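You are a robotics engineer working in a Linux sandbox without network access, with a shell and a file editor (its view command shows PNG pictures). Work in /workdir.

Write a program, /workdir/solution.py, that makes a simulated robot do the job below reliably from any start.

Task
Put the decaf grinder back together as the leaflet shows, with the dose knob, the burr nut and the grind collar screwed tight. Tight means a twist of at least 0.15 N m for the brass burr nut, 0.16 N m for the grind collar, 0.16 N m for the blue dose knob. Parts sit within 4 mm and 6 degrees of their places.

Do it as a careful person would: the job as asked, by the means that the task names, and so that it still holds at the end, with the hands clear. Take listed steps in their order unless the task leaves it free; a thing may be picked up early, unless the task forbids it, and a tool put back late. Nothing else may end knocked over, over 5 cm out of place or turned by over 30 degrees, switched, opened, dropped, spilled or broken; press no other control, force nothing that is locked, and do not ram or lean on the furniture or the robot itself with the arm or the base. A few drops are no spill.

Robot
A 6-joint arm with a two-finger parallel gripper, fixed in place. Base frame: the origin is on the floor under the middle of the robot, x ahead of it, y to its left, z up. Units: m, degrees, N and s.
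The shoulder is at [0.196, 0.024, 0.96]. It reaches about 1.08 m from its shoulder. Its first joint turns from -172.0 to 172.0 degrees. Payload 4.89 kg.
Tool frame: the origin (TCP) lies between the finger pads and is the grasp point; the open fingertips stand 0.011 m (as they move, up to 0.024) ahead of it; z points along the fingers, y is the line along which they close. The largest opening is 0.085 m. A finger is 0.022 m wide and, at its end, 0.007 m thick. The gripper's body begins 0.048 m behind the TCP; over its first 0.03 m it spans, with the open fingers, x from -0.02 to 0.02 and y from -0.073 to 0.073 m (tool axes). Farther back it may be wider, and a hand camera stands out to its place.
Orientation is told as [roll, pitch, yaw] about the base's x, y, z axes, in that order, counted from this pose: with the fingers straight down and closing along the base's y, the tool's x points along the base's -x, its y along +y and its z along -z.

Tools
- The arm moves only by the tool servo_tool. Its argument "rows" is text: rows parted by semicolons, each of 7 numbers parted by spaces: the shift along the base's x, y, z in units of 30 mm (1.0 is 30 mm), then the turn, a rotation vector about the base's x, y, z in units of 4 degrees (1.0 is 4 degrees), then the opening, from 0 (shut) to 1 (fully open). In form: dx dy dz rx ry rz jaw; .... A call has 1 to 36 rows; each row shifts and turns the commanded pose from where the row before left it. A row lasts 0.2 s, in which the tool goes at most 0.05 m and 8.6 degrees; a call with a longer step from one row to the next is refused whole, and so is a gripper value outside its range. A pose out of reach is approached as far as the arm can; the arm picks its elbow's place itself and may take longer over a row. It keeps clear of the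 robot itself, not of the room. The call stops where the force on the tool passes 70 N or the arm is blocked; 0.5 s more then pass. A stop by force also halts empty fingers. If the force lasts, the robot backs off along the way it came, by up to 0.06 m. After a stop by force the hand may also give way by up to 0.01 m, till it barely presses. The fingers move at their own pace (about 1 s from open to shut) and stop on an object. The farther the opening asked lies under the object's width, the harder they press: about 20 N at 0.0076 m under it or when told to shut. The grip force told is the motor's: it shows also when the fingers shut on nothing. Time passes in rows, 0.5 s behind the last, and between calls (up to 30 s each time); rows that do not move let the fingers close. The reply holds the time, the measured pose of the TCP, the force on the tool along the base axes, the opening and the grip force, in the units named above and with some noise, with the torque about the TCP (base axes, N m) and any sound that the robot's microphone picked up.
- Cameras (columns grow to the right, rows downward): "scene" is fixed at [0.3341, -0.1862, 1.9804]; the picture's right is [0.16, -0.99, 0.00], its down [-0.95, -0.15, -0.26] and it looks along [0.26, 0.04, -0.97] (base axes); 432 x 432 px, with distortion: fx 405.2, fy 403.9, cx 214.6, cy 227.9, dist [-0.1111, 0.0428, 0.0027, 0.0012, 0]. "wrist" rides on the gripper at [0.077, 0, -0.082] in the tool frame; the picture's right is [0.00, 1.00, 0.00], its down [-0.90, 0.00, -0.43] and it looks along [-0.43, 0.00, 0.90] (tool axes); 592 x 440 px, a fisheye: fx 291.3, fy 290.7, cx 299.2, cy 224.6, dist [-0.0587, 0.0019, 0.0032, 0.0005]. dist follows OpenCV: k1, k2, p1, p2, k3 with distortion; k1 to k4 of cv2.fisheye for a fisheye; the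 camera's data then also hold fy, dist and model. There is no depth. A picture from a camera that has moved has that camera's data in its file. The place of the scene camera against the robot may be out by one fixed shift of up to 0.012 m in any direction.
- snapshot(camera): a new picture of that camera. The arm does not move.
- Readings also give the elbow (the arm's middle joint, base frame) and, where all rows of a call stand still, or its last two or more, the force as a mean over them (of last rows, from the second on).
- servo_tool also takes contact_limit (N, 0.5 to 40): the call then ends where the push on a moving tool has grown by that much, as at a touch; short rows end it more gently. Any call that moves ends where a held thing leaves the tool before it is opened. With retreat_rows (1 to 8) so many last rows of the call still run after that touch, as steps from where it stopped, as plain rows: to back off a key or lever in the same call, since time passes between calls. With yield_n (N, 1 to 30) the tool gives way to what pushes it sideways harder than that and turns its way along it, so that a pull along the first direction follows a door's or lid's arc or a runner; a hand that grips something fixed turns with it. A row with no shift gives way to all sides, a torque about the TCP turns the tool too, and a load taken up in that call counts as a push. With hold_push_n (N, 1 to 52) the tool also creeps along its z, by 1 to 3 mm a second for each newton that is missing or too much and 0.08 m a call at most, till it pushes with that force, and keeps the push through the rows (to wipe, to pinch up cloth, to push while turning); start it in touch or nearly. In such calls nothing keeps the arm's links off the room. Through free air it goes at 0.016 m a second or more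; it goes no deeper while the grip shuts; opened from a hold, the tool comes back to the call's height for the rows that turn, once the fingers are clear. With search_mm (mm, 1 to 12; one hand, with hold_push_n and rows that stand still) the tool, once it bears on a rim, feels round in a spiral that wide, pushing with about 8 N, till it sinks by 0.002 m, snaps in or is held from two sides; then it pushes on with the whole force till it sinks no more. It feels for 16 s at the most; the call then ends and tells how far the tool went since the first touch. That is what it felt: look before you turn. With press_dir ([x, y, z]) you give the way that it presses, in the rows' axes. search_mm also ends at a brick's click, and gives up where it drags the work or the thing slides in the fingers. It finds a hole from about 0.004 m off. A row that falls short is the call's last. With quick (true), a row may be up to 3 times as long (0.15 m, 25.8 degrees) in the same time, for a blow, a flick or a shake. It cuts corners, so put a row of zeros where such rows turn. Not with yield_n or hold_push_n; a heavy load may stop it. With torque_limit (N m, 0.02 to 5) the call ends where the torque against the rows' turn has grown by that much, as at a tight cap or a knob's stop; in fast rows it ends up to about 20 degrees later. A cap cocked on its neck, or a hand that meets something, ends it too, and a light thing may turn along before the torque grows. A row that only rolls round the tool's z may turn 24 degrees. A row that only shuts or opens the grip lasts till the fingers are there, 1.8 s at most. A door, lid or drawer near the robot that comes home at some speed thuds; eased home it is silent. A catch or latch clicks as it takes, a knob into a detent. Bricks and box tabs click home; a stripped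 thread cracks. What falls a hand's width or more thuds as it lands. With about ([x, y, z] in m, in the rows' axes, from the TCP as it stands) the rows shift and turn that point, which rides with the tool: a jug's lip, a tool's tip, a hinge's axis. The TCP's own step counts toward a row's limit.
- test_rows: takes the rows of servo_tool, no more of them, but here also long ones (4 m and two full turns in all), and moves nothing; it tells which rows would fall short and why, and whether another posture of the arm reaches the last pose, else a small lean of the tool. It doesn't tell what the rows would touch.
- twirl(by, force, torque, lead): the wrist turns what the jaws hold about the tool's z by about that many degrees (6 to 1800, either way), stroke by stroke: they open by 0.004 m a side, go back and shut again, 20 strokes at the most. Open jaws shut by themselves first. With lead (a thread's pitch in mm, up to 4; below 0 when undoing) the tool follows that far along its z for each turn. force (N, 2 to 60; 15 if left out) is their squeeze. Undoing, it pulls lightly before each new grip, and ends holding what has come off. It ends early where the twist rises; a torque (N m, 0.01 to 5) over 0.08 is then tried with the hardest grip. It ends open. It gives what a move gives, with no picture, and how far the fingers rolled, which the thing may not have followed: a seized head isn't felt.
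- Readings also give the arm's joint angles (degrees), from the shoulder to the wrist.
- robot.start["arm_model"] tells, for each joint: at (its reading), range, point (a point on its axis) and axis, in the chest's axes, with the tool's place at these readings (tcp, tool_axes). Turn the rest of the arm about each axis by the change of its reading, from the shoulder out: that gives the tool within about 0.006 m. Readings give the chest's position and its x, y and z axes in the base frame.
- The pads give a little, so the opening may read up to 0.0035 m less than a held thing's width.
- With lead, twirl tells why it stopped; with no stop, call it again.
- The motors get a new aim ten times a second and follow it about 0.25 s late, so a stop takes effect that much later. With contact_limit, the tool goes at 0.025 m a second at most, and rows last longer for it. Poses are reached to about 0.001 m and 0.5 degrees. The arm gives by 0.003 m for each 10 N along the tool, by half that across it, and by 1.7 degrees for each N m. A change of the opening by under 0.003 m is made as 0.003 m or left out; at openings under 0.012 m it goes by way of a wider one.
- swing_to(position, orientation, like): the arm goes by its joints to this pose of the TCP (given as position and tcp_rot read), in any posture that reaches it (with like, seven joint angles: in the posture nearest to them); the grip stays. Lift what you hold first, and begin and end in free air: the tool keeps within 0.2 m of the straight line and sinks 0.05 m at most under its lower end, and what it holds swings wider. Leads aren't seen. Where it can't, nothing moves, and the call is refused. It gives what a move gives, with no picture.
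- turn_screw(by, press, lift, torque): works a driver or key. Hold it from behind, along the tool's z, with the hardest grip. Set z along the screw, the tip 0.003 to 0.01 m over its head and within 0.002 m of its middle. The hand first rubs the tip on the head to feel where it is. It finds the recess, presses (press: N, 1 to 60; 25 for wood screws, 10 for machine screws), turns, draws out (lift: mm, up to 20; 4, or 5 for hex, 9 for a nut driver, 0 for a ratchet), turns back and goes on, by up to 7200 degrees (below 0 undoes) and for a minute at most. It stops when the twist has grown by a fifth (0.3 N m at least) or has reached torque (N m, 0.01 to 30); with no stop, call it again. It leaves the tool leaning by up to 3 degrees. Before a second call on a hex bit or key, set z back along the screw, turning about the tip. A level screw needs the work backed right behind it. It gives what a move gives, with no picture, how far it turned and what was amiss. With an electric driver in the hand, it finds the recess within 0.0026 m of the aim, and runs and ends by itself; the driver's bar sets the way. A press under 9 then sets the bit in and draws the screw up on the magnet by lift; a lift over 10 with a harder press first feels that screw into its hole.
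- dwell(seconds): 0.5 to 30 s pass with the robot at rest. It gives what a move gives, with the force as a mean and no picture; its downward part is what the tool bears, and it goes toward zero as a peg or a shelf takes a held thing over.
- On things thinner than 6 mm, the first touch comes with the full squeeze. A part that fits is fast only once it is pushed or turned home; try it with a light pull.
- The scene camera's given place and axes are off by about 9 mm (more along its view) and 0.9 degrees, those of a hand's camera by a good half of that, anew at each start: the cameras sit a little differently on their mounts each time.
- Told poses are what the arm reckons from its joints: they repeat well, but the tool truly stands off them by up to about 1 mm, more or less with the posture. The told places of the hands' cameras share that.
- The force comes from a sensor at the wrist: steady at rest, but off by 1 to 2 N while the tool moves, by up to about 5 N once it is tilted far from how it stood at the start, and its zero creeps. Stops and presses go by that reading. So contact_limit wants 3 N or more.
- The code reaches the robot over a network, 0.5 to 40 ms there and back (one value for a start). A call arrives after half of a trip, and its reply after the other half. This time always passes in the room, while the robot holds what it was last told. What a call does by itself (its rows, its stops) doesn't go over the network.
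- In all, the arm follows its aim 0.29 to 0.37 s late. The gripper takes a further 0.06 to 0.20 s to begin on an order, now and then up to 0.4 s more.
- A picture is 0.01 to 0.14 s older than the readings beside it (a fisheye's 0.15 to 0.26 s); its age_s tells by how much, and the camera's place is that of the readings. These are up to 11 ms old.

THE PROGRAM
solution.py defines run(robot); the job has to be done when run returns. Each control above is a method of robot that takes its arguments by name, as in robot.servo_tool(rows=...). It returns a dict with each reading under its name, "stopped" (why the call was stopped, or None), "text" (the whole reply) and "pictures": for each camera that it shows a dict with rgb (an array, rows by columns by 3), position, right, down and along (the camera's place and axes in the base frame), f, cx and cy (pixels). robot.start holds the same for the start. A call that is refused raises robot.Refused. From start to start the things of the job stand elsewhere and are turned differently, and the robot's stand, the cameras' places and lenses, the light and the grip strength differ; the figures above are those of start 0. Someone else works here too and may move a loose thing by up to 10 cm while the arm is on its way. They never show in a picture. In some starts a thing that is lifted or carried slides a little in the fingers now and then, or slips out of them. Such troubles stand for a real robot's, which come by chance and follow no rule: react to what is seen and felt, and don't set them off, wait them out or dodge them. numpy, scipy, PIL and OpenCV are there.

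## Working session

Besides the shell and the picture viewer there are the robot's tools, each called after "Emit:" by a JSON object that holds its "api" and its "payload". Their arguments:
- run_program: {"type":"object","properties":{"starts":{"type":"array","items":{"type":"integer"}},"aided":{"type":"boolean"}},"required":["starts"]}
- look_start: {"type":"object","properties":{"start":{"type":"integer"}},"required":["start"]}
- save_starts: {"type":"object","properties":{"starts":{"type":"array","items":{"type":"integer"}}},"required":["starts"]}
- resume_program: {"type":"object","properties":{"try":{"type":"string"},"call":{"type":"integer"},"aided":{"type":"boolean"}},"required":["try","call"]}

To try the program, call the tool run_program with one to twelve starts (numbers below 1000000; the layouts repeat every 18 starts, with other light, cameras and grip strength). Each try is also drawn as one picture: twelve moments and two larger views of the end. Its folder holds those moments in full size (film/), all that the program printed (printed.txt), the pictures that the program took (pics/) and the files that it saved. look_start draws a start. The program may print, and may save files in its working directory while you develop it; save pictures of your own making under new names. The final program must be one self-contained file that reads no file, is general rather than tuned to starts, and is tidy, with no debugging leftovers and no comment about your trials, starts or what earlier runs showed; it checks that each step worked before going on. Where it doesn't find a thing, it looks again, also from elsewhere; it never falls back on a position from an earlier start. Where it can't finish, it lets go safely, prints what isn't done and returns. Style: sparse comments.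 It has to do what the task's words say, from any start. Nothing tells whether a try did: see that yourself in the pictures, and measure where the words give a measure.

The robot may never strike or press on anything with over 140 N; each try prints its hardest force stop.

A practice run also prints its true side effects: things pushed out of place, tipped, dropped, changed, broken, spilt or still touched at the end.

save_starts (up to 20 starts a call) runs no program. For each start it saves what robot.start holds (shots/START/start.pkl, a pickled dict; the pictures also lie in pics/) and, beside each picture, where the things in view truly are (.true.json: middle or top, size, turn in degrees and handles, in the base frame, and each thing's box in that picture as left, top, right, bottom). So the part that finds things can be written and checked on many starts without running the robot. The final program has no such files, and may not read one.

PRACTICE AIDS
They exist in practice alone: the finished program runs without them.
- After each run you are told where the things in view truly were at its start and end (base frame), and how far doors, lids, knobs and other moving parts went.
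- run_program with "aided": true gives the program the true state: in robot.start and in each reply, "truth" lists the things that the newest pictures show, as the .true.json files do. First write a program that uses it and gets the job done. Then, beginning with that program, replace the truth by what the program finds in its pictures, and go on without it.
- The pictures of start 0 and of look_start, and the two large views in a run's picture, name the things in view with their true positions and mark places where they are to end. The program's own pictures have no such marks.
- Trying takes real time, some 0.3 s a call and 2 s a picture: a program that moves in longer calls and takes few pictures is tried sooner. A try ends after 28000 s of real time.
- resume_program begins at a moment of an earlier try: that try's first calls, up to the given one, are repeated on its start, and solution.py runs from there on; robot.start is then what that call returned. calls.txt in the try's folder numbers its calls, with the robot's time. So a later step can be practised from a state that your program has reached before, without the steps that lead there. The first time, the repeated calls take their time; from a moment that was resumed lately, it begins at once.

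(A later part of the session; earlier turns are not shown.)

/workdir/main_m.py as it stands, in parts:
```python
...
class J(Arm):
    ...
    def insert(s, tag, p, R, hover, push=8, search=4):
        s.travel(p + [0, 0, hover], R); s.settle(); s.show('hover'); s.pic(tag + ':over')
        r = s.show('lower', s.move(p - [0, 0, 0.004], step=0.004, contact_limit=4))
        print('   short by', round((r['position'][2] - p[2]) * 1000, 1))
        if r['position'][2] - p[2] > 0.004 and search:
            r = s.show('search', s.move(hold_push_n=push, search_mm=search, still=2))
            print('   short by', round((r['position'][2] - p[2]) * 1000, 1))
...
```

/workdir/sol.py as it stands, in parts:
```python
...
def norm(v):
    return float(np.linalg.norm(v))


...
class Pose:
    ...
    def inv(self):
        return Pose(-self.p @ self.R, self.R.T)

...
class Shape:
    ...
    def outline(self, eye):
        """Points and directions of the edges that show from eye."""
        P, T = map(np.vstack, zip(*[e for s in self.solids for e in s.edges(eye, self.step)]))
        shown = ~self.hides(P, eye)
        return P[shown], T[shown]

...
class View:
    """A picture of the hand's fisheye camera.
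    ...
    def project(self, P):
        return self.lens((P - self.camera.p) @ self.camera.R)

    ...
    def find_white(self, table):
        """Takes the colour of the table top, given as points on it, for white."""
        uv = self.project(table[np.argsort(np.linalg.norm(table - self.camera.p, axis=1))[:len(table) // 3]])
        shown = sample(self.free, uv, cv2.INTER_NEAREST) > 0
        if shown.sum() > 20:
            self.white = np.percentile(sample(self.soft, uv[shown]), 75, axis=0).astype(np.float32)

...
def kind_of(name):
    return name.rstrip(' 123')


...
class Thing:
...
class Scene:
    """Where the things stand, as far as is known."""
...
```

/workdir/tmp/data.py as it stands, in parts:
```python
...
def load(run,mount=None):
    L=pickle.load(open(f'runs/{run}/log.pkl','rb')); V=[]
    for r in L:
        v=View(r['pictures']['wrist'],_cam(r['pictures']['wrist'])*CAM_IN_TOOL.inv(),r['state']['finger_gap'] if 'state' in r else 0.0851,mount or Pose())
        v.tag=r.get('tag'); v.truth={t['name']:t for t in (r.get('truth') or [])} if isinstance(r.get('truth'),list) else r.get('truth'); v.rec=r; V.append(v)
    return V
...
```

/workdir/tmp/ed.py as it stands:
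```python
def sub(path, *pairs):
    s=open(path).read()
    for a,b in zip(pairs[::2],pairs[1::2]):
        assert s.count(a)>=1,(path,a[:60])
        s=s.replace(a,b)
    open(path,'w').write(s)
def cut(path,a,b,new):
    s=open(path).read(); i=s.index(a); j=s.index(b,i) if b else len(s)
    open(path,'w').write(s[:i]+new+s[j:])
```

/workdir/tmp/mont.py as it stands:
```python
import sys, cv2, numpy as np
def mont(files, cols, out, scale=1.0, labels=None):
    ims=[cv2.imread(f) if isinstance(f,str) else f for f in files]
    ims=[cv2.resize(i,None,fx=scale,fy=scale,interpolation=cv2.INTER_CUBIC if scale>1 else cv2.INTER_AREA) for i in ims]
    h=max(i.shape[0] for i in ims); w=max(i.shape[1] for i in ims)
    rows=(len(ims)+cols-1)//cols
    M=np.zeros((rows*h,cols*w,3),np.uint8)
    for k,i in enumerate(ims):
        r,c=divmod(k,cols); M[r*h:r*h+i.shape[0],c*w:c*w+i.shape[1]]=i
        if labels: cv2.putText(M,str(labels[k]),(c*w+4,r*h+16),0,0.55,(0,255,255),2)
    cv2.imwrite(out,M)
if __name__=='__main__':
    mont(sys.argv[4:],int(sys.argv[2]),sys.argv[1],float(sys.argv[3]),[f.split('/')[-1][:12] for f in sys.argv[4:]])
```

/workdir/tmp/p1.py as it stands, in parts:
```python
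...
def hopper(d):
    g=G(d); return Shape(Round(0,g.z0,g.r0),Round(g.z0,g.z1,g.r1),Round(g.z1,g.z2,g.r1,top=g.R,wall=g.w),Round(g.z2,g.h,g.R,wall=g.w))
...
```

Emit:
{"api": "run_program", "payload": {"starts": [7,15,9,2], "aided": true}}

```text
start 7: the program ran to its end; ended at 778 s after 414 calls; force stops 0; side effects: none; picture: runs/009_start7/film.png
truly, at the start (base frame, m): grounds pan middle [0.504, -0.186, 0.753], turned -14.0 degrees; dosing star middle [0.648, -0.126, 0.753], turned -101.0 degrees; green sweeper middle [0.489, -0.057, 0.748], turned 61.0 degrees; clear doser ring middle [0.642, -0.252, 0.771], turned -112.0 degrees; silver doser lid middle [0.569, -0.393, 0.755], turned -100.0 degrees; lower burr middle [0.681, 0.217, 0.753], turned -89.0 degrees; small spring middle [0.451, 0.05, 0.748], turned -29.0 degrees; upper burr carrier middle [0.797, 0.268, 0.767], turned -167.0 degrees; red stop pin middle [0.615, 0.342, 0.763], turned -159.0 degrees; bean hopper middle [0.835, -0.117, 0.795], turned -72.0 degrees; finger guard middle [0.858, -0.386, 0.77], turned -125.0 degrees; black hopper lid middle [0.78, -0.265, 0.755], turned -90.0 degrees; blue dose knob middle [0.479, 0.327, 0.747], turned 2.0 degrees; brass burr nut middle [0.474, 0.219, 0.747], turned -73.0 degrees; grind collar middle [0.722, 0.42, 0.769], turned 163.0 degrees; decaf grinder body middle [0.707, 0.048, 0.845], turned -90.0 degrees
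truly, at the end (base frame, m): grounds pan middle [0.587, 0.05, 0.771], turned -90.0 degrees; clear doser ring middle [0.6, 0.051, 0.866], turned -84.0 degrees; silver doser lid middle [0.6, 0.05, 0.906], turned -55.0 degrees; red stop pin middle [0.72, -0.019, 0.913], turned 96.0 degrees; bean hopper middle [0.721, 0.05, 1.014], turned -58.0 degrees; finger guard middle [0.838, -0.376, 0.77], turned -131.0 degrees; black hopper lid middle [0.78, -0.265, 0.755], turned -90.0 degrees; grind collar middle [0.72, 0.05, 0.947], turned 138.0 degrees; wooden hopper stand middle [0.835, -0.117, 0.747], turned -72.0 degrees
.4, 197.2], 39.0, 0, [188.0, 204.0]), ([-267.9, -0.3, 9.2], -29.0, 0, [0.0, 16.0])]
== spring 3 call 289 573.2
  held [-0.1, 0.0, 28.8] 0.0112 [0.0, -0.3, -15.4]
  lowered [-21.8, -37.8, 190.7] 3.2 [1.0, 0.4, 0.3] True
  searched [-20.6, -37.3, 186.9] -0.6 [-0.7, -1.0, 1.0] 602.2 stopped in row 2: it sank and bears again, or is held from two sides; the commanded pose is now the measured one
  TRUE [([-22.0, 38.4, 197.2], 39.0, 0, [188.0, 204.0]), ([45.1, 0.6, 197.2], -20.0, 0, [188.0, 204.0]), ([-20.8, -37.6, 197.2], -37.0, 0, [188.0, 204.0])]
== carrier call 312 606.1
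  held [-0.2, -0.0, 55.5] 0.0422 [0.0, 0.1, 13.4]
  lowered [0.8, 0.1, 186.0] 2.5 [0.3, 0.5, -1.9] True
  TRUE [([-3.9, -8.5, 212.2], 151.0, 0, [183.0, 238.0])]
== collar call 330 631.7
  held [-0.2, 0.1, 61.0] 0.0558 [-0.2, 0.1, 30.0]
  lowered [0.4, 0.4, 184.7] 8.7 [-0.1, 0.0, -4.7] True
   stroke 170 [0.5, -0.0, 184.2] [2.5, 2.1, -3.3] [-0.27, -0.02, 0.03] -163 660.2 
   stroke 497 [-0.1, 0.1, 180.8] [-0.3, 0.2, 2.6] [-0.23, -0.03, 0.03] -163 672.2 
   stroke 823 [-0.4, 0.0, 179.0] [0.2, -0.2, 3.2] [0.24, 0.08, -0.01] -163 683.1 
   stroke 1149 [0.1, -0.3, 177.5] [0.9, -0.2, 0.2] [-0.13, -0.2, -0.17] -107 693.4 stopped in row 14: the torque grew by the amount asked; the commanded pose is now the meas
   twirl [-0.2, -0.0, 177.4] 705.6 the twist at the wrist rose to the torque asked for ['fingers rolled: 8.0', 'strokes: 2']
  TRUE [([1.1, 0.5, 208.2], 138.0, 0, [178.0, 236.0])]
== pin call 366 709.5
  held [4.8, -0.1, 54.1] 0.0139 [-0.1, 0.0, 14.9]
  lowered [0.1, -69.5, 149.8] -0.2 [-0.1, -0.1, 0.9] True
  TRUE [([1.3, -68.5, 174.2], 96.0, 0, [150.0, 196.0])]
== hopper call 384 736.7
  held [1.1, -52.8, 104.3] 0.0041 [0.2, -0.2, -15.1]
  lowered [1.0, 0.4, 223.7] -3.8 [0.0, 0.1, 1.3] True
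  TRUE [([2.1, 0.5, 275.2], -58.0, 0, [224.0, 324.0])]
== guard call 405 764.5
  held [-0.3, 0.1, 64.1] 0.0122 [-0.1, 0.0, -30.3]
Traceback (most recent call last):
  File "solution.py", line 1447, in run
    try: work(robot)
         ~~~~^^^^^^^
  File "solution.py", line 1444, in work
    put(job, step, path)
    ~~~^^^^^^^^^^^^^^^^^
  File "solution.py", line 1411, in put
    job.travel(path[0] * job.load.pose.inv())
    ~~~~~~~~~~^^^^^^^^^^^^^^^^^^^^^^^^^^^^^^^
  File "solution.py", line 1237, in travel
    raise Trouble(f'the hand did not get there: {stopped}')
<run_path>.Trouble: the hand did not get there: stopped in row 5: the held thing left the tool; the commanded pose is now the measured one

start 15: the program ran to its end; ended at 560 s after 273 calls; force stops 0; side effects: none; picture: runs/009_start15/film.png
truly, at the start (base frame, m): grounds pan middle [0.411, -0.209, 0.753], turned 71.0 degrees; dosing star middle [0.535, -0.148, 0.753], turned 100.0 degrees; green sweeper middle [0.39, -0.004, 0.748], turned -57.0 degrees; clear doser ring middle [0.545, -0.27, 0.771], turned -90.0 degrees; silver doser lid middle [0.498, -0.401, 0.755], turned 22.0 degrees; lower burr middle [0.558, 0.166, 0.753], turned -3.0 degrees; small spring middle [0.414, 0.364, 0.748], turned -43.0 degrees; small spring middle [0.703, 0.339, 0.748], turned -73.0 degrees; small spring middle [0.365, 0.098, 0.748], turned 17.0 degrees; upper burr carrier middle [0.661, 0.145, 0.767], turned 7.0 degrees; red stop pin middle [0.499, 0.125, 0.763], turned -127.0 degrees; bean hopper middle [0.855, -0.064, 0.79], turned 3.0 degrees; finger guard middle [0.855, -0.381, 0.77], turned -84.0 degrees; black hopper lid middle [0.715, -0.306, 0.755], turned -82.0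 degrees; blue dose knob middle [0.386, 0.208, 0.747], turned 29.0 degrees; brass burr nut middle [0.554, 0.443, 0.747], turned 1.0 degrees
truly, at the end (base frame, m): grounds pan middle [0.488, 0.0, 0.771], turned -91.0 degrees; dosing star middle [0.5, 0.001, 0.848], turned 90.0 degrees; green sweeper middle [0.5, 0.0, 0.869], turned -90.0 degrees; clear doser ring middle [0.5, -0.001, 0.866], turned -63.0 degrees; silver doser lid middle [0.5, -0.001, 0.906], turned 65.0 degrees; lower burr middle [0.62, -0.001, 0.923], turned -30.0 degrees; small spring middle [0.37, 0.307, 0.746], turned 169.0 degrees; small spring middle [0.703, 0.339, 0.748], turned -73.0 degrees; small spring middle [0.664, 0.0, 0.936], turned 21.0 degrees; upper burr carrier middle [0.661, 0.145, 0.767], turned 7.0 degrees; red stop pin middle [0.499, 0.125, 0.763], turned -127.0 degrees; bean hopper middle [0.855, -0.064, 0.79], turned 3.0 degrees; finger guard middle [0.855, -0.381, 0.77], turned -84.0 degrees; black hopper lid middle [0.715, -0.306, 0.755], turned -82.0 degrees; brass burr nut middle [0.62, 0.0, 0.942], turned -45.0 degrees; grind collar middle [0.58, 0.3, 0.769], turned 72.0 degrees
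 [0.2, 44.7, 66.1] 0.004 [0.1, 0.1, -44.8]
  lowered [-119.7, -0.4, 99.4] 4.4 [0.1, 0.4, 1.0] True
  searched [-119.3, -1.6, 99.1] 4.1 [-7.8, 14.4, 8.4] 314.3 None
  TRUE [([-119.7, 1.4, 126.0], -62.0, 0, [95.0, 157.0])]
== doser lid call 159 318.5
  held [0.9, -0.0, 37.8] 0.0215 [0.0, 0.0, -60.1]
  lowered [-118.9, -1.8, 156.6] 0.5 [0.0, -0.5, -0.5] True
  TRUE [([-119.7, -0.6, 166.0], 65.0, 0, [151.0, 180.0])]
== burr call 176 339.7
  held [0.2, -0.0, 38.5] 0.022 [0.0, -0.1, 0.0]
  lowered [0.7, -0.0, 170.1] -0.9 [0.3, -0.2, -2.1] True
  TRUE [([1.3, 0.4, 183.0], -18.0, 0, [170.0, 196.0])]
== nut call 197 365.3
  held [0.4, 0.1, 27.3] 0.0208 [0.0, -0.4, 30.0]
  lowered [0.2, 0.2, 203.0] 6.0 [0.5, -0.1, -0.4] True
   stroke 162 [0.5, -0.1, 202.6] [-1.5, 0.7, 5.4] [-0.03, -0.06, 0.03] -163 391.9 
   stroke 489 [0.6, 0.0, 199.1] [0.0, -0.3, 3.4] [0.14, 0.02, 0.03] -163 403.4 
   stroke 815 [0.4, -0.1, 196.7] [-0.7, -0.1, 3.3] [-0.03, -0.05, 0.03] -163 414.1 
   stroke 1141 [1.2, 0.1, 194.2] [-0.6, 0.6, 3.0] [0.01, -0.06, 0.02] -164 425.7 
   stroke 1467 [1.0, 0.0, 192.5] [0.0, 0.2, 5.8] [0.04, 0.08, 0.03] -164 437.4 
   stroke 1794 [-0.7, 1.2, 192.5] [0.1, 0.2, 1.2] [0.02, -0.05, -0.01] -38 448.7 stopped in row 10: the torque grew by the amount asked; the commanded pose is now the meas
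   twirl [-0.0, 0.4, 192.2] 477.3 None ['fingers rolled: 360.0', 'strokes: 4']
   twirl [-0.0, 0.4, 192.1] 507.8 None ['fingers rolled: 360.0', 'strokes: 4']
  TRUE [([0.3, 0.4, 202.0], -45.0, 0, [196.0, 209.0])]
== spring 1 call 242 512.0
  TROUBLE the spring 1 is not where it was
  held [0.8, 0.0, 28.2] 0.0112 [-0.1, 0.0, 0.3]
  lowered [44.1, -0.0, 187.6] 0.1 [0.1, -0.3, 0.4] True
  TRUE [([-205.7, 364.4, 8.0], -43.0, 0, [0.0, 16.0]), ([83.3, 339.4, 8.0], -73.0, 0, [0.0, 16.0]), ([44.3, 0.4, 196.0], 21.0, 0, [188.0, 204.0])]
== spring 2 call 263 544.9
  held [1.4, 0.0, 28.2] 0.0112 [0.0, -0.2, 29.9]
Traceback (most recent call last):
  File "solution.py", line 1447, in run
    try: work(robot)
         ~~~~^^^^^^^
  File "solution.py", line 1444, in work
    put(job, step, path)
    ~~~^^^^^^^^^^^^^^^^^
  File "solution.py", line 1411, in put
    job.travel(path[0] * job.load.pose.inv())
    ~~~~~~~~~~^^^^^^^^^^^^^^^^^^^^^^^^^^^^^^^
  File "solution.py", line 1237, in travel
    raise Trouble(f'the hand did not get there: {stopped}')
<run_path>.Trouble: the hand did not get there: stopped in row 10: the held thing left the tool; the commanded pose is now the measured one

start 9: the program ran to its end; ended at 383 s after 224 calls; force stops 0; side effects: none; picture: runs/009_start9/film.png
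truly, at the start (base frame, m): grounds pan middle [0.674, -0.337, 0.753], turned 10.0 degrees; dosing star middle [0.773, -0.196, 0.753], turned -129.0 degrees; green sweeper middle [0.69, -0.195, 0.748], turned -88.0 degrees; clear doser ring middle [0.856, -0.346, 0.771], turned -91.0 degrees; silver doser lid middle [0.719, -0.519, 0.755], turned -165.0 degrees; lower burr middle [0.679, 0.379, 0.753], turned 6.0 degrees; small spring middle [0.637, 0.222, 0.748], turned -117.0 degrees; upper burr carrier middle [0.899, 0.137, 0.767], turned 150.0 degrees; red stop pin middle [0.861, 0.222, 0.763], turned 96.0 degrees; bean hopper middle [0.95, -0.221, 0.795], turned -86.0 degrees; finger guard middle [0.854, -0.491, 0.77], turned 45.0 degrees; black hopper lid middle [1.104, -0.228, 0.755], turned 108.0 degrees; blue dose knob middle [0.803, 0.219, 0.747], turned -66.0 degrees; brass burr nut middle [0.659, -0.007, 0.747], turned 136.0 degrees; grind collar middle [0.892, 0.362, 0.769], turned -17.0 degrees
truly, at the end (base frame, m): grounds pan middle [0.737, -0.051, 0.771], turned -90.0 degrees; dosing star middle [0.75, -0.049, 0.848], turned -89.0 degrees; green sweeper middle [0.75, -0.05, 0.869], turned -89.0 degrees; clear doser ring middle [0.75, -0.05, 0.866], turned -76.0 degrees; silver doser lid middle [0.75, -0.051, 0.906], turned -135.0 degrees; lower burr middle [0.733, 0.409, 0.753], turned -6.0 degrees; small spring middle [0.699, 0.268, 0.748], turned -135.0 degrees; small spring middle [0.615, -0.108, 0.748], turned 79.0 degrees; small spring middle [0.637, 0.222, 0.748], turned -117.0 degrees; upper burr carrier middle [0.899, 0.137, 0.767], turned 150.0 degrees; red stop pin middle [0.861, 0.222, 0.763], turned 96.0 degrees; bean hopper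 middle [0.95, -0.221, 0.795], turned -86.0 degrees; finger guard middle [0.854, -0.491, 0.77], turned 45.0 degrees; black hopper lid middle [1.104, -0.228, 0.755], turned 108.0 degrees; brass burr nut middle [0.659, -0.007, 0.747], turned 136.0 degrees; grind collar middle [0.892, 0.362, 0.769], turned -17.0 degrees
])]
== sweeper call 103 171.5
  held [0.4, -0.0, 28.9] 0.022 [-0.1, 0.0, -28.1]
  lowered [-120.4, -0.8, 146.6] 25.6 [-0.1, -0.2, -0.4] True
  searched [-119.7, 0.9, 120.9] -0.1 [0.5, -0.9, 0.3] 200.3 stopped in row 2: it sank and bears again, or is held from two sides; the commanded pose is now the measured one
  TRUE [([-120.0, 1.5, 129.9], -89.0, 0, [121.0, 137.0])]
== knob call 125 204.3
  held [-0.2, -0.1, 27.0] 0.0249 [0.3, -0.3, -0.2]
  lowered [-120.1, 0.5, 144.8] 7.8 [2.0, 0.2, -0.4] True
   stroke 164 [-120.1, 0.6, 144.1] [3.2, 1.0, 4.5] [-0.24, 0.03, 0.03] -163 228.5 
   stroke 490 [-120.5, 0.7, 140.6] [0.0, 0.8, 2.6] [-0.18, -0.01, 0.04] -164 239.7 
   stroke 816 [-120.4, 0.6, 138.0] [-0.2, 0.4, 5.4] [-0.12, 0.08, 0.02] -164 251.8 
   stroke 1143 [-120.1, 0.7, 134.7] [-0.8, 1.2, 2.7] [-0.42, -0.07, 0.02] -163 262.4 
   stroke 1469 [-120.1, 0.7, 131.8] [-0.1, 0.5, 3.2] [-0.22, -0.06, 0.04] -164 273.9 
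   stroke 1795 [-120.4, 0.9, 128.9] [-0.8, -0.1, 5.2] [-0.14, -0.12, 0.03] -163 285.1 
   stroke 2121 [-120.0, 0.8, 125.9] [-0.4, 0.9, 2.8] [-0.26, 0.03, 0.02] -163 296.1 
   stroke 2448 [-119.5, 1.4, 124.2] [1.7, -1.2, -0.2] [0.03, 0.19, -0.22] 96 303.7 stopped in row 5: the torque grew by the amount asked; the commanded pose is now the measu
   twirl [-119.7, 1.6, 124.5] 315.4 the twist at the wrist rose to the torque asked for ['fingers rolled: 0.0', 'strokes: 2']
  TRUE [([-120.0, 0.5, 143.9], -116.0, 0, [137.0, 150.0])]
== ring call 176 318.9
  held [-0.1, 44.9, 66.1] 0.0041 [-0.1, 0.2, -30.2]
  lowered [-119.5, -0.1, 94.9] -0.1 [0.4, 0.2, 1.0] True
  TRUE [([-120.0, -0.5, 126.9], -76.0, 0, [95.0, 157.0])]
== doser lid call 193 343.4
  held [0.4, -0.0, 38.1] 0.0215 [0.2, 0.2, -44.6]
  lowered [-119.7, -0.1, 151.4] -0.5 [-0.2, 0.4, 2.1] True
  TRUE [([-120.0, -0.5, 166.9], -135.0, 0, [151.0, 180.0])]
== burr call 215 370.1
  held [-0.6, 0.1, 38.4] 0.0215 [-0.3, 0.3, 15.1]
Traceback (most recent call last):
  File "solution.py", line 1447, in run
    try: work(robot)
         ~~~~^^^^^^^
  File "solution.py", line 1444, in work
    put(job, step, path)
    ~~~^^^^^^^^^^^^^^^^^
  File "solution.py", line 1411, in put
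    job.travel(path[0] * job.load.pose.inv())
    ~~~~~~~~~~^^^^^^^^^^^^^^^^^^^^^^^^^^^^^^^
  File "solution.py", line 1237, in travel
    raise Trouble(f'the hand did not get there: {stopped}')
<run_path>.Trouble: the hand did not get there: stopped in row 8: the held thing left the tool; the commanded pose is now the measured one

start 2: the program ran to its end; ended at 508 s after 260 calls; force stops 0; side effects: gr cover is still touched; gr cover does not stay where it was left; picture: runs/009_start2/film.png
truly, at the start (base frame, m): grounds pan middle [0.611, -0.289, 0.753], turned -86.0 degrees; dosing star middle [0.751, -0.147, 0.753], turned -86.0 degrees; green sweeper middle [0.628, -0.43, 0.748], turned -22.0 degrees; clear doser ring middle [0.759, -0.264, 0.771], turned -75.0 degrees; silver doser lid middle [0.764, -0.411, 0.755], turned -115.0 degrees; lower burr middle [0.75, 0.166, 0.753], turned 129.0 degrees; small spring middle [0.645, 0.187, 0.756], turned -15.0 degrees; small spring middle [0.838, 0.407, 0.748], turned -66.0 degrees; small spring middle [0.6, -0.031, 0.748], turned 141.0 degrees; upper burr carrier middle [0.877, 0.173, 0.767], turned -58.0 degrees; red stop pin middle [0.568, 0.111, 0.763], turned -9.0 degrees; bean hopper middle [0.927, -0.186, 0.795], turned -75.0 degrees; finger guard middle [0.596, -0.115, 0.77], turned 160.0 degrees; black hopper lid middle [0.946, -0.404, 0.755], turned -66.0 degrees; blue dose knob middle [0.588, 0.067, 0.747], turned 120.0 degrees; brass burr nut middle [0.693, 0.454, 0.747], turned -118.0 degrees
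truly, at the end (base frame, m): grounds pan middle [0.688, -0.001, 0.771], turned -90.0 degrees; dosing star middle [0.7, 0.0, 0.848], turned -90.0 degrees; clear doser ring middle [0.692, -0.015, 0.871], turned -54.0 degrees; silver doser lid middle [0.684, -0.03, 0.909], turned -78.0 degrees; lower burr middle [0.82, 0.0, 0.923], turned 108.0 degrees; small spring middle [0.645, 0.187, 0.756], turned -15.0 degrees; small spring middle [0.838, 0.407, 0.748], turned -66.0 degrees; small spring middle [0.6, -0.031, 0.748], turned 141.0 degrees; upper burr carrier middle [0.877, 0.173, 0.767], turned -58.0 degrees; red stop pin middle [0.568, 0.111, 0.763], turned -9.0 degrees; bean hopper middle [0.927, -0.186, 0.795], turned -75.0 degrees; finger guard middle [0.596, -0.115, 0.77], turned 160.0 degrees; black hopper lid middle [0.946, -0.404, 0.755], turned -66.0 degrees; brass burr nut middle [0.82, 0.0, 0.942], turned -154.0 degrees; grind collar middle [0.891, 0.31, 0.769], turned -89.0 degrees; decaf grinder body middle [0.807, -0.001, 0.845], turned -90.0 degrees
 0.04, 0.04] -163 215.7 
   stroke 1138 [-120.4, 0.6, 137.0] [-0.4, -0.6, 2.7] [0.1, -0.01, 0.03] -163 226.8 
   stroke 1464 [-120.2, 0.7, 134.6] [-0.7, -0.5, 2.1] [0.16, -0.08, 0.03] -163 237.7 
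   stroke 1790 [-120.2, 0.6, 132.1] [-1.1, -0.1, 4.8] [0.0, 0.02, 0.04] -163 249.9 
   stroke 2117 [-120.4, 0.5, 129.7] [-0.5, -0.8, 4.9] [0.11, 0.08, 0.02] -163 261.6 
   stroke 2443 [-119.8, 0.9, 128.2] [-0.1, -0.6, 0.6] [0.1, -0.06, -0.15] 119 269.7 stopped in row 4: the torque grew by the amount asked; the commanded pose is now the measu
   twirl [-119.8, 1.1, 128.2] 282.0 the twist at the wrist rose to the torque asked for ['fingers rolled: 7.0', 'strokes: 2']
  TRUE [([-119.8, 0.7, 144.0], 115.0, 0, [137.0, 150.0])]
== ring call 148 286.5
  held [0.1, -45.2, 65.5] 0.004 [0.0, -0.4, -29.5]
  lowered [-119.1, -0.2, 95.0] 0.0 [0.6, 0.1, 0.5] True
  TRUE [([-119.8, -0.3, 127.0], -59.0, 0, [95.0, 157.0])]
== doser lid call 171 318.3
  held [0.4, 0.1, 37.6] 0.0221 [0.3, 0.2, -44.9]
  lowered [-118.9, -0.5, 150.8] -1.2 [0.7, -0.8, 1.1] True
  TRUE [([-120.8, -0.3, 167.0], -85.0, 0, [151.0, 180.0])]
== burr call 188 340.6
  held [-0.1, -0.1, 38.7] 0.0216 [-0.2, 0.0, -0.1]
  lowered [1.0, -0.0, 170.3] -0.7 [0.2, -1.0, -1.7] True
  TRUE [([1.2, 0.4, 184.0], 115.0, 0, [170.0, 196.0])]
== nut call 207 364.5
  held [-0.5, -0.2, 27.0] 0.0208 [0.2, 0.1, 30.0]
  lowered [0.2, 0.1, 203.4] 6.4 [0.3, 0.2, 0.8] True
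   stroke 173 [0.1, 0.4, 202.9] [2.7, 1.9, 3.6] [0.0, 0.02, 0.02] -163 391.8 
   stroke 500 [-0.2, 0.1, 200.3] [-0.2, 0.7, 5.4] [0.07, 0.12, 0.02] -163 403.6 
   stroke 826 [-0.4, 0.3, 196.0] [-0.4, -0.2, 4.0] [0.05, -0.06, 0.02] -163 415.3 
   stroke 1152 [-0.5, 0.4, 193.2] [0.3, 0.2, 4.3] [0.05, 0.07, 0.02] -164 426.8 
   stroke 1479 [-0.2, 0.4, 193.3] [0.5, 0.2, 4.6] [0.01, 0.11, 0.02] -164 441.5 
   stroke 1806 [0.1, 0.4, 193.5] [-0.4, -0.6, 3.9] [0.02, -0.05, 0.01] -163 453.9 
   stroke 2132 [-0.3, 0.7, 193.3] [1.0, -0.7, 0.6] [0.1, 0.12, -0.03] 162 461.3 stopped in row 2: the torque grew by the amount asked; the commanded pose is now the measu
   twirl [0.3, -0.1, 193.3] 488.6 the twist at the wrist rose to the torque asked for ['fingers rolled: 311.0', 'strokes: 4']
  TRUE [([0.2, 0.4, 203.0], -154.0, 0, [196.0, 209.0])]
== spring 1 call 254 493.1
  TROUBLE the hand did not get there: None
  TROUBLE the hand did not get there: stopped in row 3: the held thing left the tool; the commanded pose is now the measured one
  TROUBLE the hand did not get there: None
```

```bash
cd /workdir
for d in runs/009*; do echo $d $(stat -c '%y' $d/solution.py $d/log.pkl | cut -c12-19); done; cut -c1-140 runs/009_start7/printed.txt | head -62
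```

```text
runs/009_start15 04:12:40 04:34:20
runs/009_start2 04:12:39 04:31:56
runs/009_start7 04:12:39 04:44:49
runs/009_start9 04:12:39 04:24:05
== pan call 27 73.4
  held [-51.3, -0.5, 51.7] 0.0221 [-0.1, -15.1, 76.1]
  lowered [-119.2, -0.3, 23.7] 5.7 [0.1, 0.0, 0.0] True
  TRUE [([-131.9, 0.1, 32.2], -90.0, 0, [18.0, 44.0])]
== star call 49 105.0
  held [0.6, -0.1, 39.3] 0.0211 [0.0, 0.1, -26.5]
  lowered [-119.6, 0.1, 95.0] -0.0 [0.5, 0.1, 0.7] True
  TRUE [([-118.9, 0.1, 109.2], -90.0, 0, [95.0, 121.0])]
== sweeper call 67 128.8
  held [-0.1, 0.1, 28.8] 0.0221 [-0.1, 0.2, -27.7]
  lowered [-119.6, -0.2, 121.0] 0.0 [0.4, 0.3, 0.3] True
  TRUE [([-118.9, 0.1, 130.2], 88.0, 0, [121.0, 137.0])]
== knob call 87 153.0
  held [0.4, 0.1, 27.2] 0.0245 [0.0, 0.1, 14.7]
  lowered [-119.5, 0.3, 142.3] 5.3 [0.0, 0.2, 1.5] True
   stroke 157 [-119.7, 0.0, 141.7] [-0.1, 1.3, 5.8] [-0.05, 0.08, 0.03] -163 178.4 
   stroke 483 [-119.7, -0.1, 138.9] [-0.3, 0.4, 3.3] [-0.22, -0.06, 0.04] -164 189.2 
   stroke 810 [-119.5, 0.2, 136.0] [0.7, 1.3, 3.2] [-0.27, 0.06, 0.04] -163 200.1 
   stroke 1136 [-119.2, 0.2, 133.3] [0.5, 0.7, 3.2] [-0.18, 0.03, 0.03] -164 210.6 
   stroke 1462 [-119.3, 0.1, 130.1] [0.2, 1.0, 2.9] [-0.16, 0.02, 0.03] -163 221.8 
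   stroke 1788 [-118.9, 0.2, 127.5] [0.2, 0.9, 3.1] [-0.26, -0.06, 0.03] -163 233.1 
   stroke 2114 [-118.9, 0.4, 124.4] [-0.1, 0.2, 3.2] [-0.18, -0.08, 0.03] -163 245.4 
   stroke 2441 [-119.5, 0.2, 122.9] [0.2, 0.6, 0.3] [-0.02, 0.13, -0.09] 126 252.8 stopped in row 4: the torque grew by the amount asked; th
   twirl [-119.6, -0.1, 123.0] 265.5 the twist at the wrist rose to the torque asked for ['fingers rolled: 17.0', 'strokes: 2']
  TRUE [([-118.9, 0.1, 144.2], -39.0, 0, [137.0, 150.0])]
== ring call 139 269.8
  held [0.5, -44.8, 66.3] 0.0041 [-0.1, -0.3, -30.2]
  lowered [-119.4, 0.0, 101.4] 6.4 [0.6, 0.2, 1.1] True
  searched [-120.3, 1.0, 102.1] 7.1 [0.4, -0.9, 0.9] 302.8 stopped in row 2: it sank and bears again, or is held from two sides; the command
  TRUE [([-118.9, 1.1, 127.2], -84.0, 0, [95.0, 157.0])]
== doser lid call 162 306.6
  held [0.0, -0.1, 37.8] 0.0218 [0.3, 0.1, -45.2]
  lowered [-119.9, 0.6, 151.3] -7.9 [0.2, 0.0, 0.6] True
  TRUE [([-118.9, 0.1, 167.2], -55.0, 0, [151.0, 180.0])]
== burr call 187 338.2
  held [0.4, 0.2, 37.9] 0.0211 [-0.3, 0.1, 14.7]
  lowered [0.7, 0.4, 170.3] -0.7 [-0.1, 0.1, -1.5] True
  TRUE [([1.1, 0.5, 184.2], -104.0, 0, [170.0, 196.0])]
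== nut call 204 360.2
  held [-0.4, 0.1, 27.3] 0.0207 [0.0, 0.2, 14.6]
  lowered [0.3, 0.1, 204.1] 7.1 [0.1, -0.4, -0.7] True
   stroke 170 [-0.1, 0.1, 202.5] [3.5, 0.2, 3.8] [-0.04, -0.04, 0.04] -163 379.5 
   stroke 497 [-1.1, -0.1, 199.7] [-0.6, 1.8, 4.3] [0.04, 0.0, 0.03] -163 391.5 
   stroke 823 [-0.9, -0.1, 197.1] [1.4, -0.4, 4.7] [0.02, 0.04, 0.02] -163 402.8 
   stroke 1149 [-0.8, 0.1, 193.6] [1.2, -0.7, 4.3] [-0.06, -0.01, 0.03] -163 414.6 
   stroke 1475 [-0.7, 0.3, 192.8] [1.9, -0.3, 4.8] [0.04, -0.04, 0.03] -163 427.6 
   stroke 1801 [-0.4, 0.2, 192.6] [3.8, 0.5, 3.8] [0.07, -0.12, 0.02] -163 441.0 
   stroke 2126 [-0.7, 0.2, 192.8] [0.8, -0.6, 4.5] [-0.17, -0.07, 0.04] -163 454.6 
   stroke 2453 [-0.0, 1.7, 192.5] [0.4, -0.3, 0.6] [0.01, -0.03, 0.01] 114 462.6 stopped in row 4: the torque grew by the amount asked; the 
   twirl [0.3, 0.9, 192.5] 484.4 None ['fingers rolled: 360.0', 'strokes: 3']
   twirl [0.6, 0.6, 192.5] 517.8 None ['fingers rolled: 360.0', 'strokes: 4']
  TRUE [([1.1, 0.5, 203.2], -115.0, 0, [196.0, 209.0])]
== spring 1 call 251 522.1
  held [0.3, 0.1, 28.5] 0.0116 [-0.1, -0.3, 14.6]
  lowered [43.8, 0.3, 187.6] 0.1 [-0.2, 0.2, 1.0] True
  TRUE [([45.1, 0.6, 197.2], -20.0, 0, [188.0, 204.0]), ([-267.9, -0.3, 9.2], -29.0, 0, [0.0, 16.0])]
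== spring 2 call 272 550.2
  held [0.5, 0.1, 28.0] 0.0119 [-0.3, 0.1, -0.2]
  lowered [-21.9, 38.2, 187.5] -0.0 [0.0, 0.1, 1.1] True
  TRUE [([-22.0, 38.4, 197.2], 39.0, 0, [188.0, 204.0]), ([-267.9, -0.3, 9.2], -29.0, 0, [0.0, 16.0])]
== spring 3 call 289 573.2
  held [-0.1, 0.0, 28.8] 0.0112 [0.0, -0.3, -15.4]
```

View /workdir/runs/009_start7/film.png

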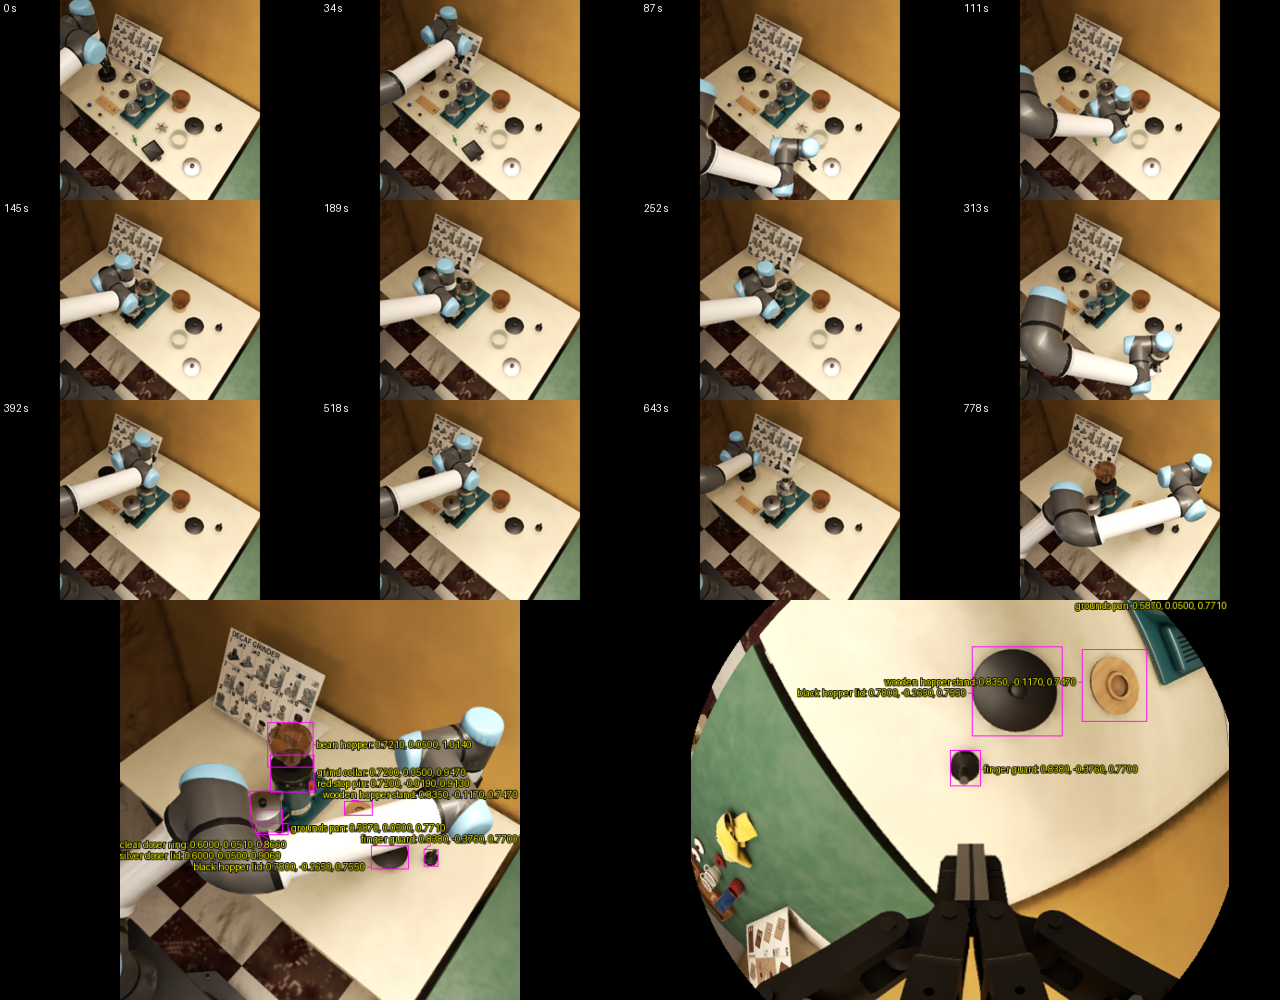

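```bash
cd /workdir && cat > tmp/lg.py <<'E'
import sys,pickle,json,glob; sys.path.insert(0,'.'); sys.path.insert(0,'tmp')
from sol import *
from mont import mont
FULL={'pan':'grounds pan','star':'dosing star','sweeper':'green sweeper','ring':'clear doser ring','doser lid':'silver doser lid','burr':'lower burr','spring':'small spring','carrier':'upper burr carrier','pin':'red stop pin','hopper':'bean hopper','guard':'finger guard','hopper lid':'black hopper lid','knob':'blue dose knob','nut':'brass burr nut','collar':'grind collar'}
def r1(x,k=1000): return np.round(np.array(x)*k,1).tolist()
class Run:
    def __init__(s,name):
        s.dir=glob.glob(f'runs/*{name}')[0] if not name.startswith('runs') else name
        s.L=pickle.load(open(s.dir+'/log.pkl','rb')); s.states=[e for e in s.L if e['what']=='state']
        st=s.states[0]['state']; s.mount=Pose(*st['mount']); s.g=Pose(*st['things']['grinder'][1:3]); s.views={e['call']:e for e in s.L if e['what']=='view'}
        s.notes=[e for e in s.L if e['what']=='note']; s.top=Scene(s.g).tabletop
    def view(s,call):
        e=s.views[call]; fs=glob.glob(f'{s.dir}/pics/*_wrist.png'); f=[f for f in fs if int(f.split('/')[-1].split('_')[0])==call][0]
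        v=View({**e['picture'],'rgb':cv2.imread(f)[...,::-1].copy()},Pose(*e['tool']),e['gap'],s.mount); v.find_white(s.top); v.truth=e['truth']; v.call=call; return v
    def scene(s,call):
        st=[e for e in s.states if e['call']<=call][-1]['state']; sc=Scene(s.g); sc.things={n:Thing(k,Pose(p,R),l) for n,(k,p,R,l) in st['things'].items()}; return sc
    def true(s,call,kind): return [t for t in s.views[call]['truth'] or [] if t['name']==FULL[kind_of(kind)]]
    def calls(s,a,b):
        for e in s.L:
            if a<=e['call']<=b:
                if e['what']=='call':
                    r=e['reading']; print(e['call'],r['time_s'],e['name'][:5],e['rows'],e['args'],np.round(s.g.inv()(r['position'])*1000).astype(int).tolist(),[round(k) for k in r['tcp_rot']],r['ft_force'],r['ft_torque'],round(r['finger_gap']*1000,1),(r['stopped'] or '')[:60],e['extra'] or '')
                elif e['what']=='note': print('    ',e['words'],{k:(r1(s.g.inv()(v[0])) if isinstance(v,tuple) else round(v,2) if isinstance(v,float) else v) for k,v in e['values'].items()})
def crop(v,c,R,size=330,items=(),gamma=0.6):
    u=v.project(np.array(c)); r=R*291/norm(np.array(c)-v.camera.p); s=size/2/r
    M=np.array([[-s,0,size/2+s*u[0]],[0,-s,size/2+s*u[1]]])
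    im=cv2.warpAffine((255*(v.rgb[...,::-1]/255.)**gamma).astype(np.uint8),M,(size,size),flags=cv2.INTER_CUBIC)
    for sh,pose in items:
        P,T=sh.outline(pose.inv()(v.camera.p))
        for q in v.project(pose(P))@M[:,:2].T+M[:,2]: cv2.circle(im,(int(round(q[0])),int(round(q[1]))),1 if size>400 else 0,(0,0,255),-1)
    return im
def whole(v): return (255*(v.rgb[::-1,::-1,::-1]/255.)**0.7).astype(np.uint8)
if __name__=='__main__' and len(sys.argv)>3: Run(sys.argv[1]).calls(int(sys.argv[2]),int(sys.argv[3]))
E
python3 tmp/lg.py 009_start7 410 414; echo; python3 tmp/lg.py 009_start15 270 273; echo; python3 tmp/lg.py 009_start9 216 224; echo; python3 tmp/lg.py 009_start2 254 260
```

```text
410 773.8 servo 9 {'contact_limit': 5} [140, -435, 64] [0, 0, -30] [-0.2, 0.1, 0.3] [-0.04, -0.05, 0.01] 25.8  
411 775.3 servo 1 {} [140, -435, 64] [0, 0, -30] [-0.1, -0.1, 0.5] [-0.01, -0.02, 0.01] 12.2  
     ('gripped', 'guard') {'pose': [139.6, -434.9, 0.3], 'old': [139.7, -434.8, 0.1], 'tool': [139.5, -434.7, 64.3]}
413 776.4 servo 2 {} [139, -435, 89] [0, 0, -30] [-0.3, 0.1, -0.1] [-0.02, -0.06, -0.02] 12.2  
414 778.2 servo 22 {} [91, -403, 282] [0, 0, -30] [-0.4, -0.2, -0.5] [0.02, -0.05, -0.01] 0.0 stopped in row 5: the held thing left the tool; the commande ['heard: thud']

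270 556.0 servo 1 {} [-205, 365, 28] [0, 0, 30] [0.2, -0.3, 0.6] [0.05, 0.03, 0.01] 11.2  
     ('gripped', 'spring 2') {'pose': [-206.1, 364.8, 0.0], 'old': [-206.1, 364.8, 0.0], 'tool': [-204.9, 365.5, 28.3]}
272 557.1 servo 2 {} [-206, 364, 53] [0, 0, 30] [0.0, 0.1, 0.0] [-0.01, 0.02, -0.01] 11.2  
273 560.3 servo 19 {} [-116, 206, 268] [0, 0, 8] [-0.5, 0.4, -0.1] [-0.06, -0.07, -0.01] 0.0 stopped in row 10: the held thing left the tool; the command ['heard: thud']

216 373.3 servo 13 {} [-138, 449, 150] [1, 0, 21] [0.1, -0.4, -0.1] [0.04, 0.0, 0.01] 27.5  
     ('stray', 'spring 1') {'score': 0.93}
     ('stray', 'spring 2') {'score': 0.96}
     ('sight', 'burr') {'score': 0.7, 'pose': [-190.4, 429.6, 0.2], 'old': [-190.4, 429.5, 0.4]}
218 376.0 servo 6 {} [-191, 430, 68] [0, 0, 15] [0.1, -0.5, 0.0] [0.06, 0.01, 0.0] 35.7  
     ('sight', 'burr') {'score': 0.79, 'pose': [-190.5, 429.6, 0.3], 'old': [-190.4, 429.6, 0.2]}
220 378.2 servo 7 {'contact_limit': 5} [-191, 429, 39] [0, 0, 15] [0.3, 0.5, -0.1] [-0.08, 0.04, 0.02] 35.7  
221 379.6 servo 1 {} [-191, 429, 39] [0, 0, 15] [-0.2, 0.3, 0.2] [-0.02, 0.02, 0.01] 21.5  
     ('gripped', 'burr') {'pose': [-190.3, 429.2, 0.4], 'old': [-190.4, 429.3, 0.3], 'tool': [-190.8, 429.2, 38.8]}
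223 380.7 servo 2 {} [-191, 429, 64] [0, 0, 15] [0.1, -0.1, -2.6] [0.01, 0.02, -0.01] 21.5  
224 383.1 servo 21 {} [-155, 348, 279] [0, 0, 9] [0.5, 0.1, 0.0] [-0.04, 0.08, -0.01] 0.0 stopped in row 8: the held thing left the tool; the commande ['heard: thud']

254 493.1 servo 1 {} [-2, 0, 271] [0, -1, -22] [0.4, 0.0, -0.9] [0.01, 0.05, -0.02] 28.5  
255 496.5 servo 10 {} [-167, -49, 160] [1, -1, -17] [-5.1, -0.6, 24.8] [0.68, -0.3, 0.23] 32.0  
256 502.2 servo 1 {} [-167, -49, 160] [1, -1, -17] [-5.8, -2.5, 25.0] [0.53, -0.34, 0.3] 27.5  
257 503.4 servo 9 {} [-166, -46, 193] [-1, 0, -18] [0.2, -0.8, -0.6] [0.13, 0.01, -0.02] 22.4 stopped in row 3: the held thing left the tool; the commande 
258 504.3 servo 1 {} [-166, -46, 193] [-1, 0, -18] [-0.1, -0.6, -0.4] [0.09, -0.02, -0.02] 25.9  
259 506.8 servo 9 {} [-168, -53, 167] [-1, -1, -18] [-12.8, -12.4, 37.4] [-0.48, 0.16, -0.17] 27.2  
260 507.7 servo 1 {} [-168, -53, 167] [-1, -1, -18] [-12.4, -12.7, 37.4] [-0.51, 0.12, -0.19] 27.2  
```

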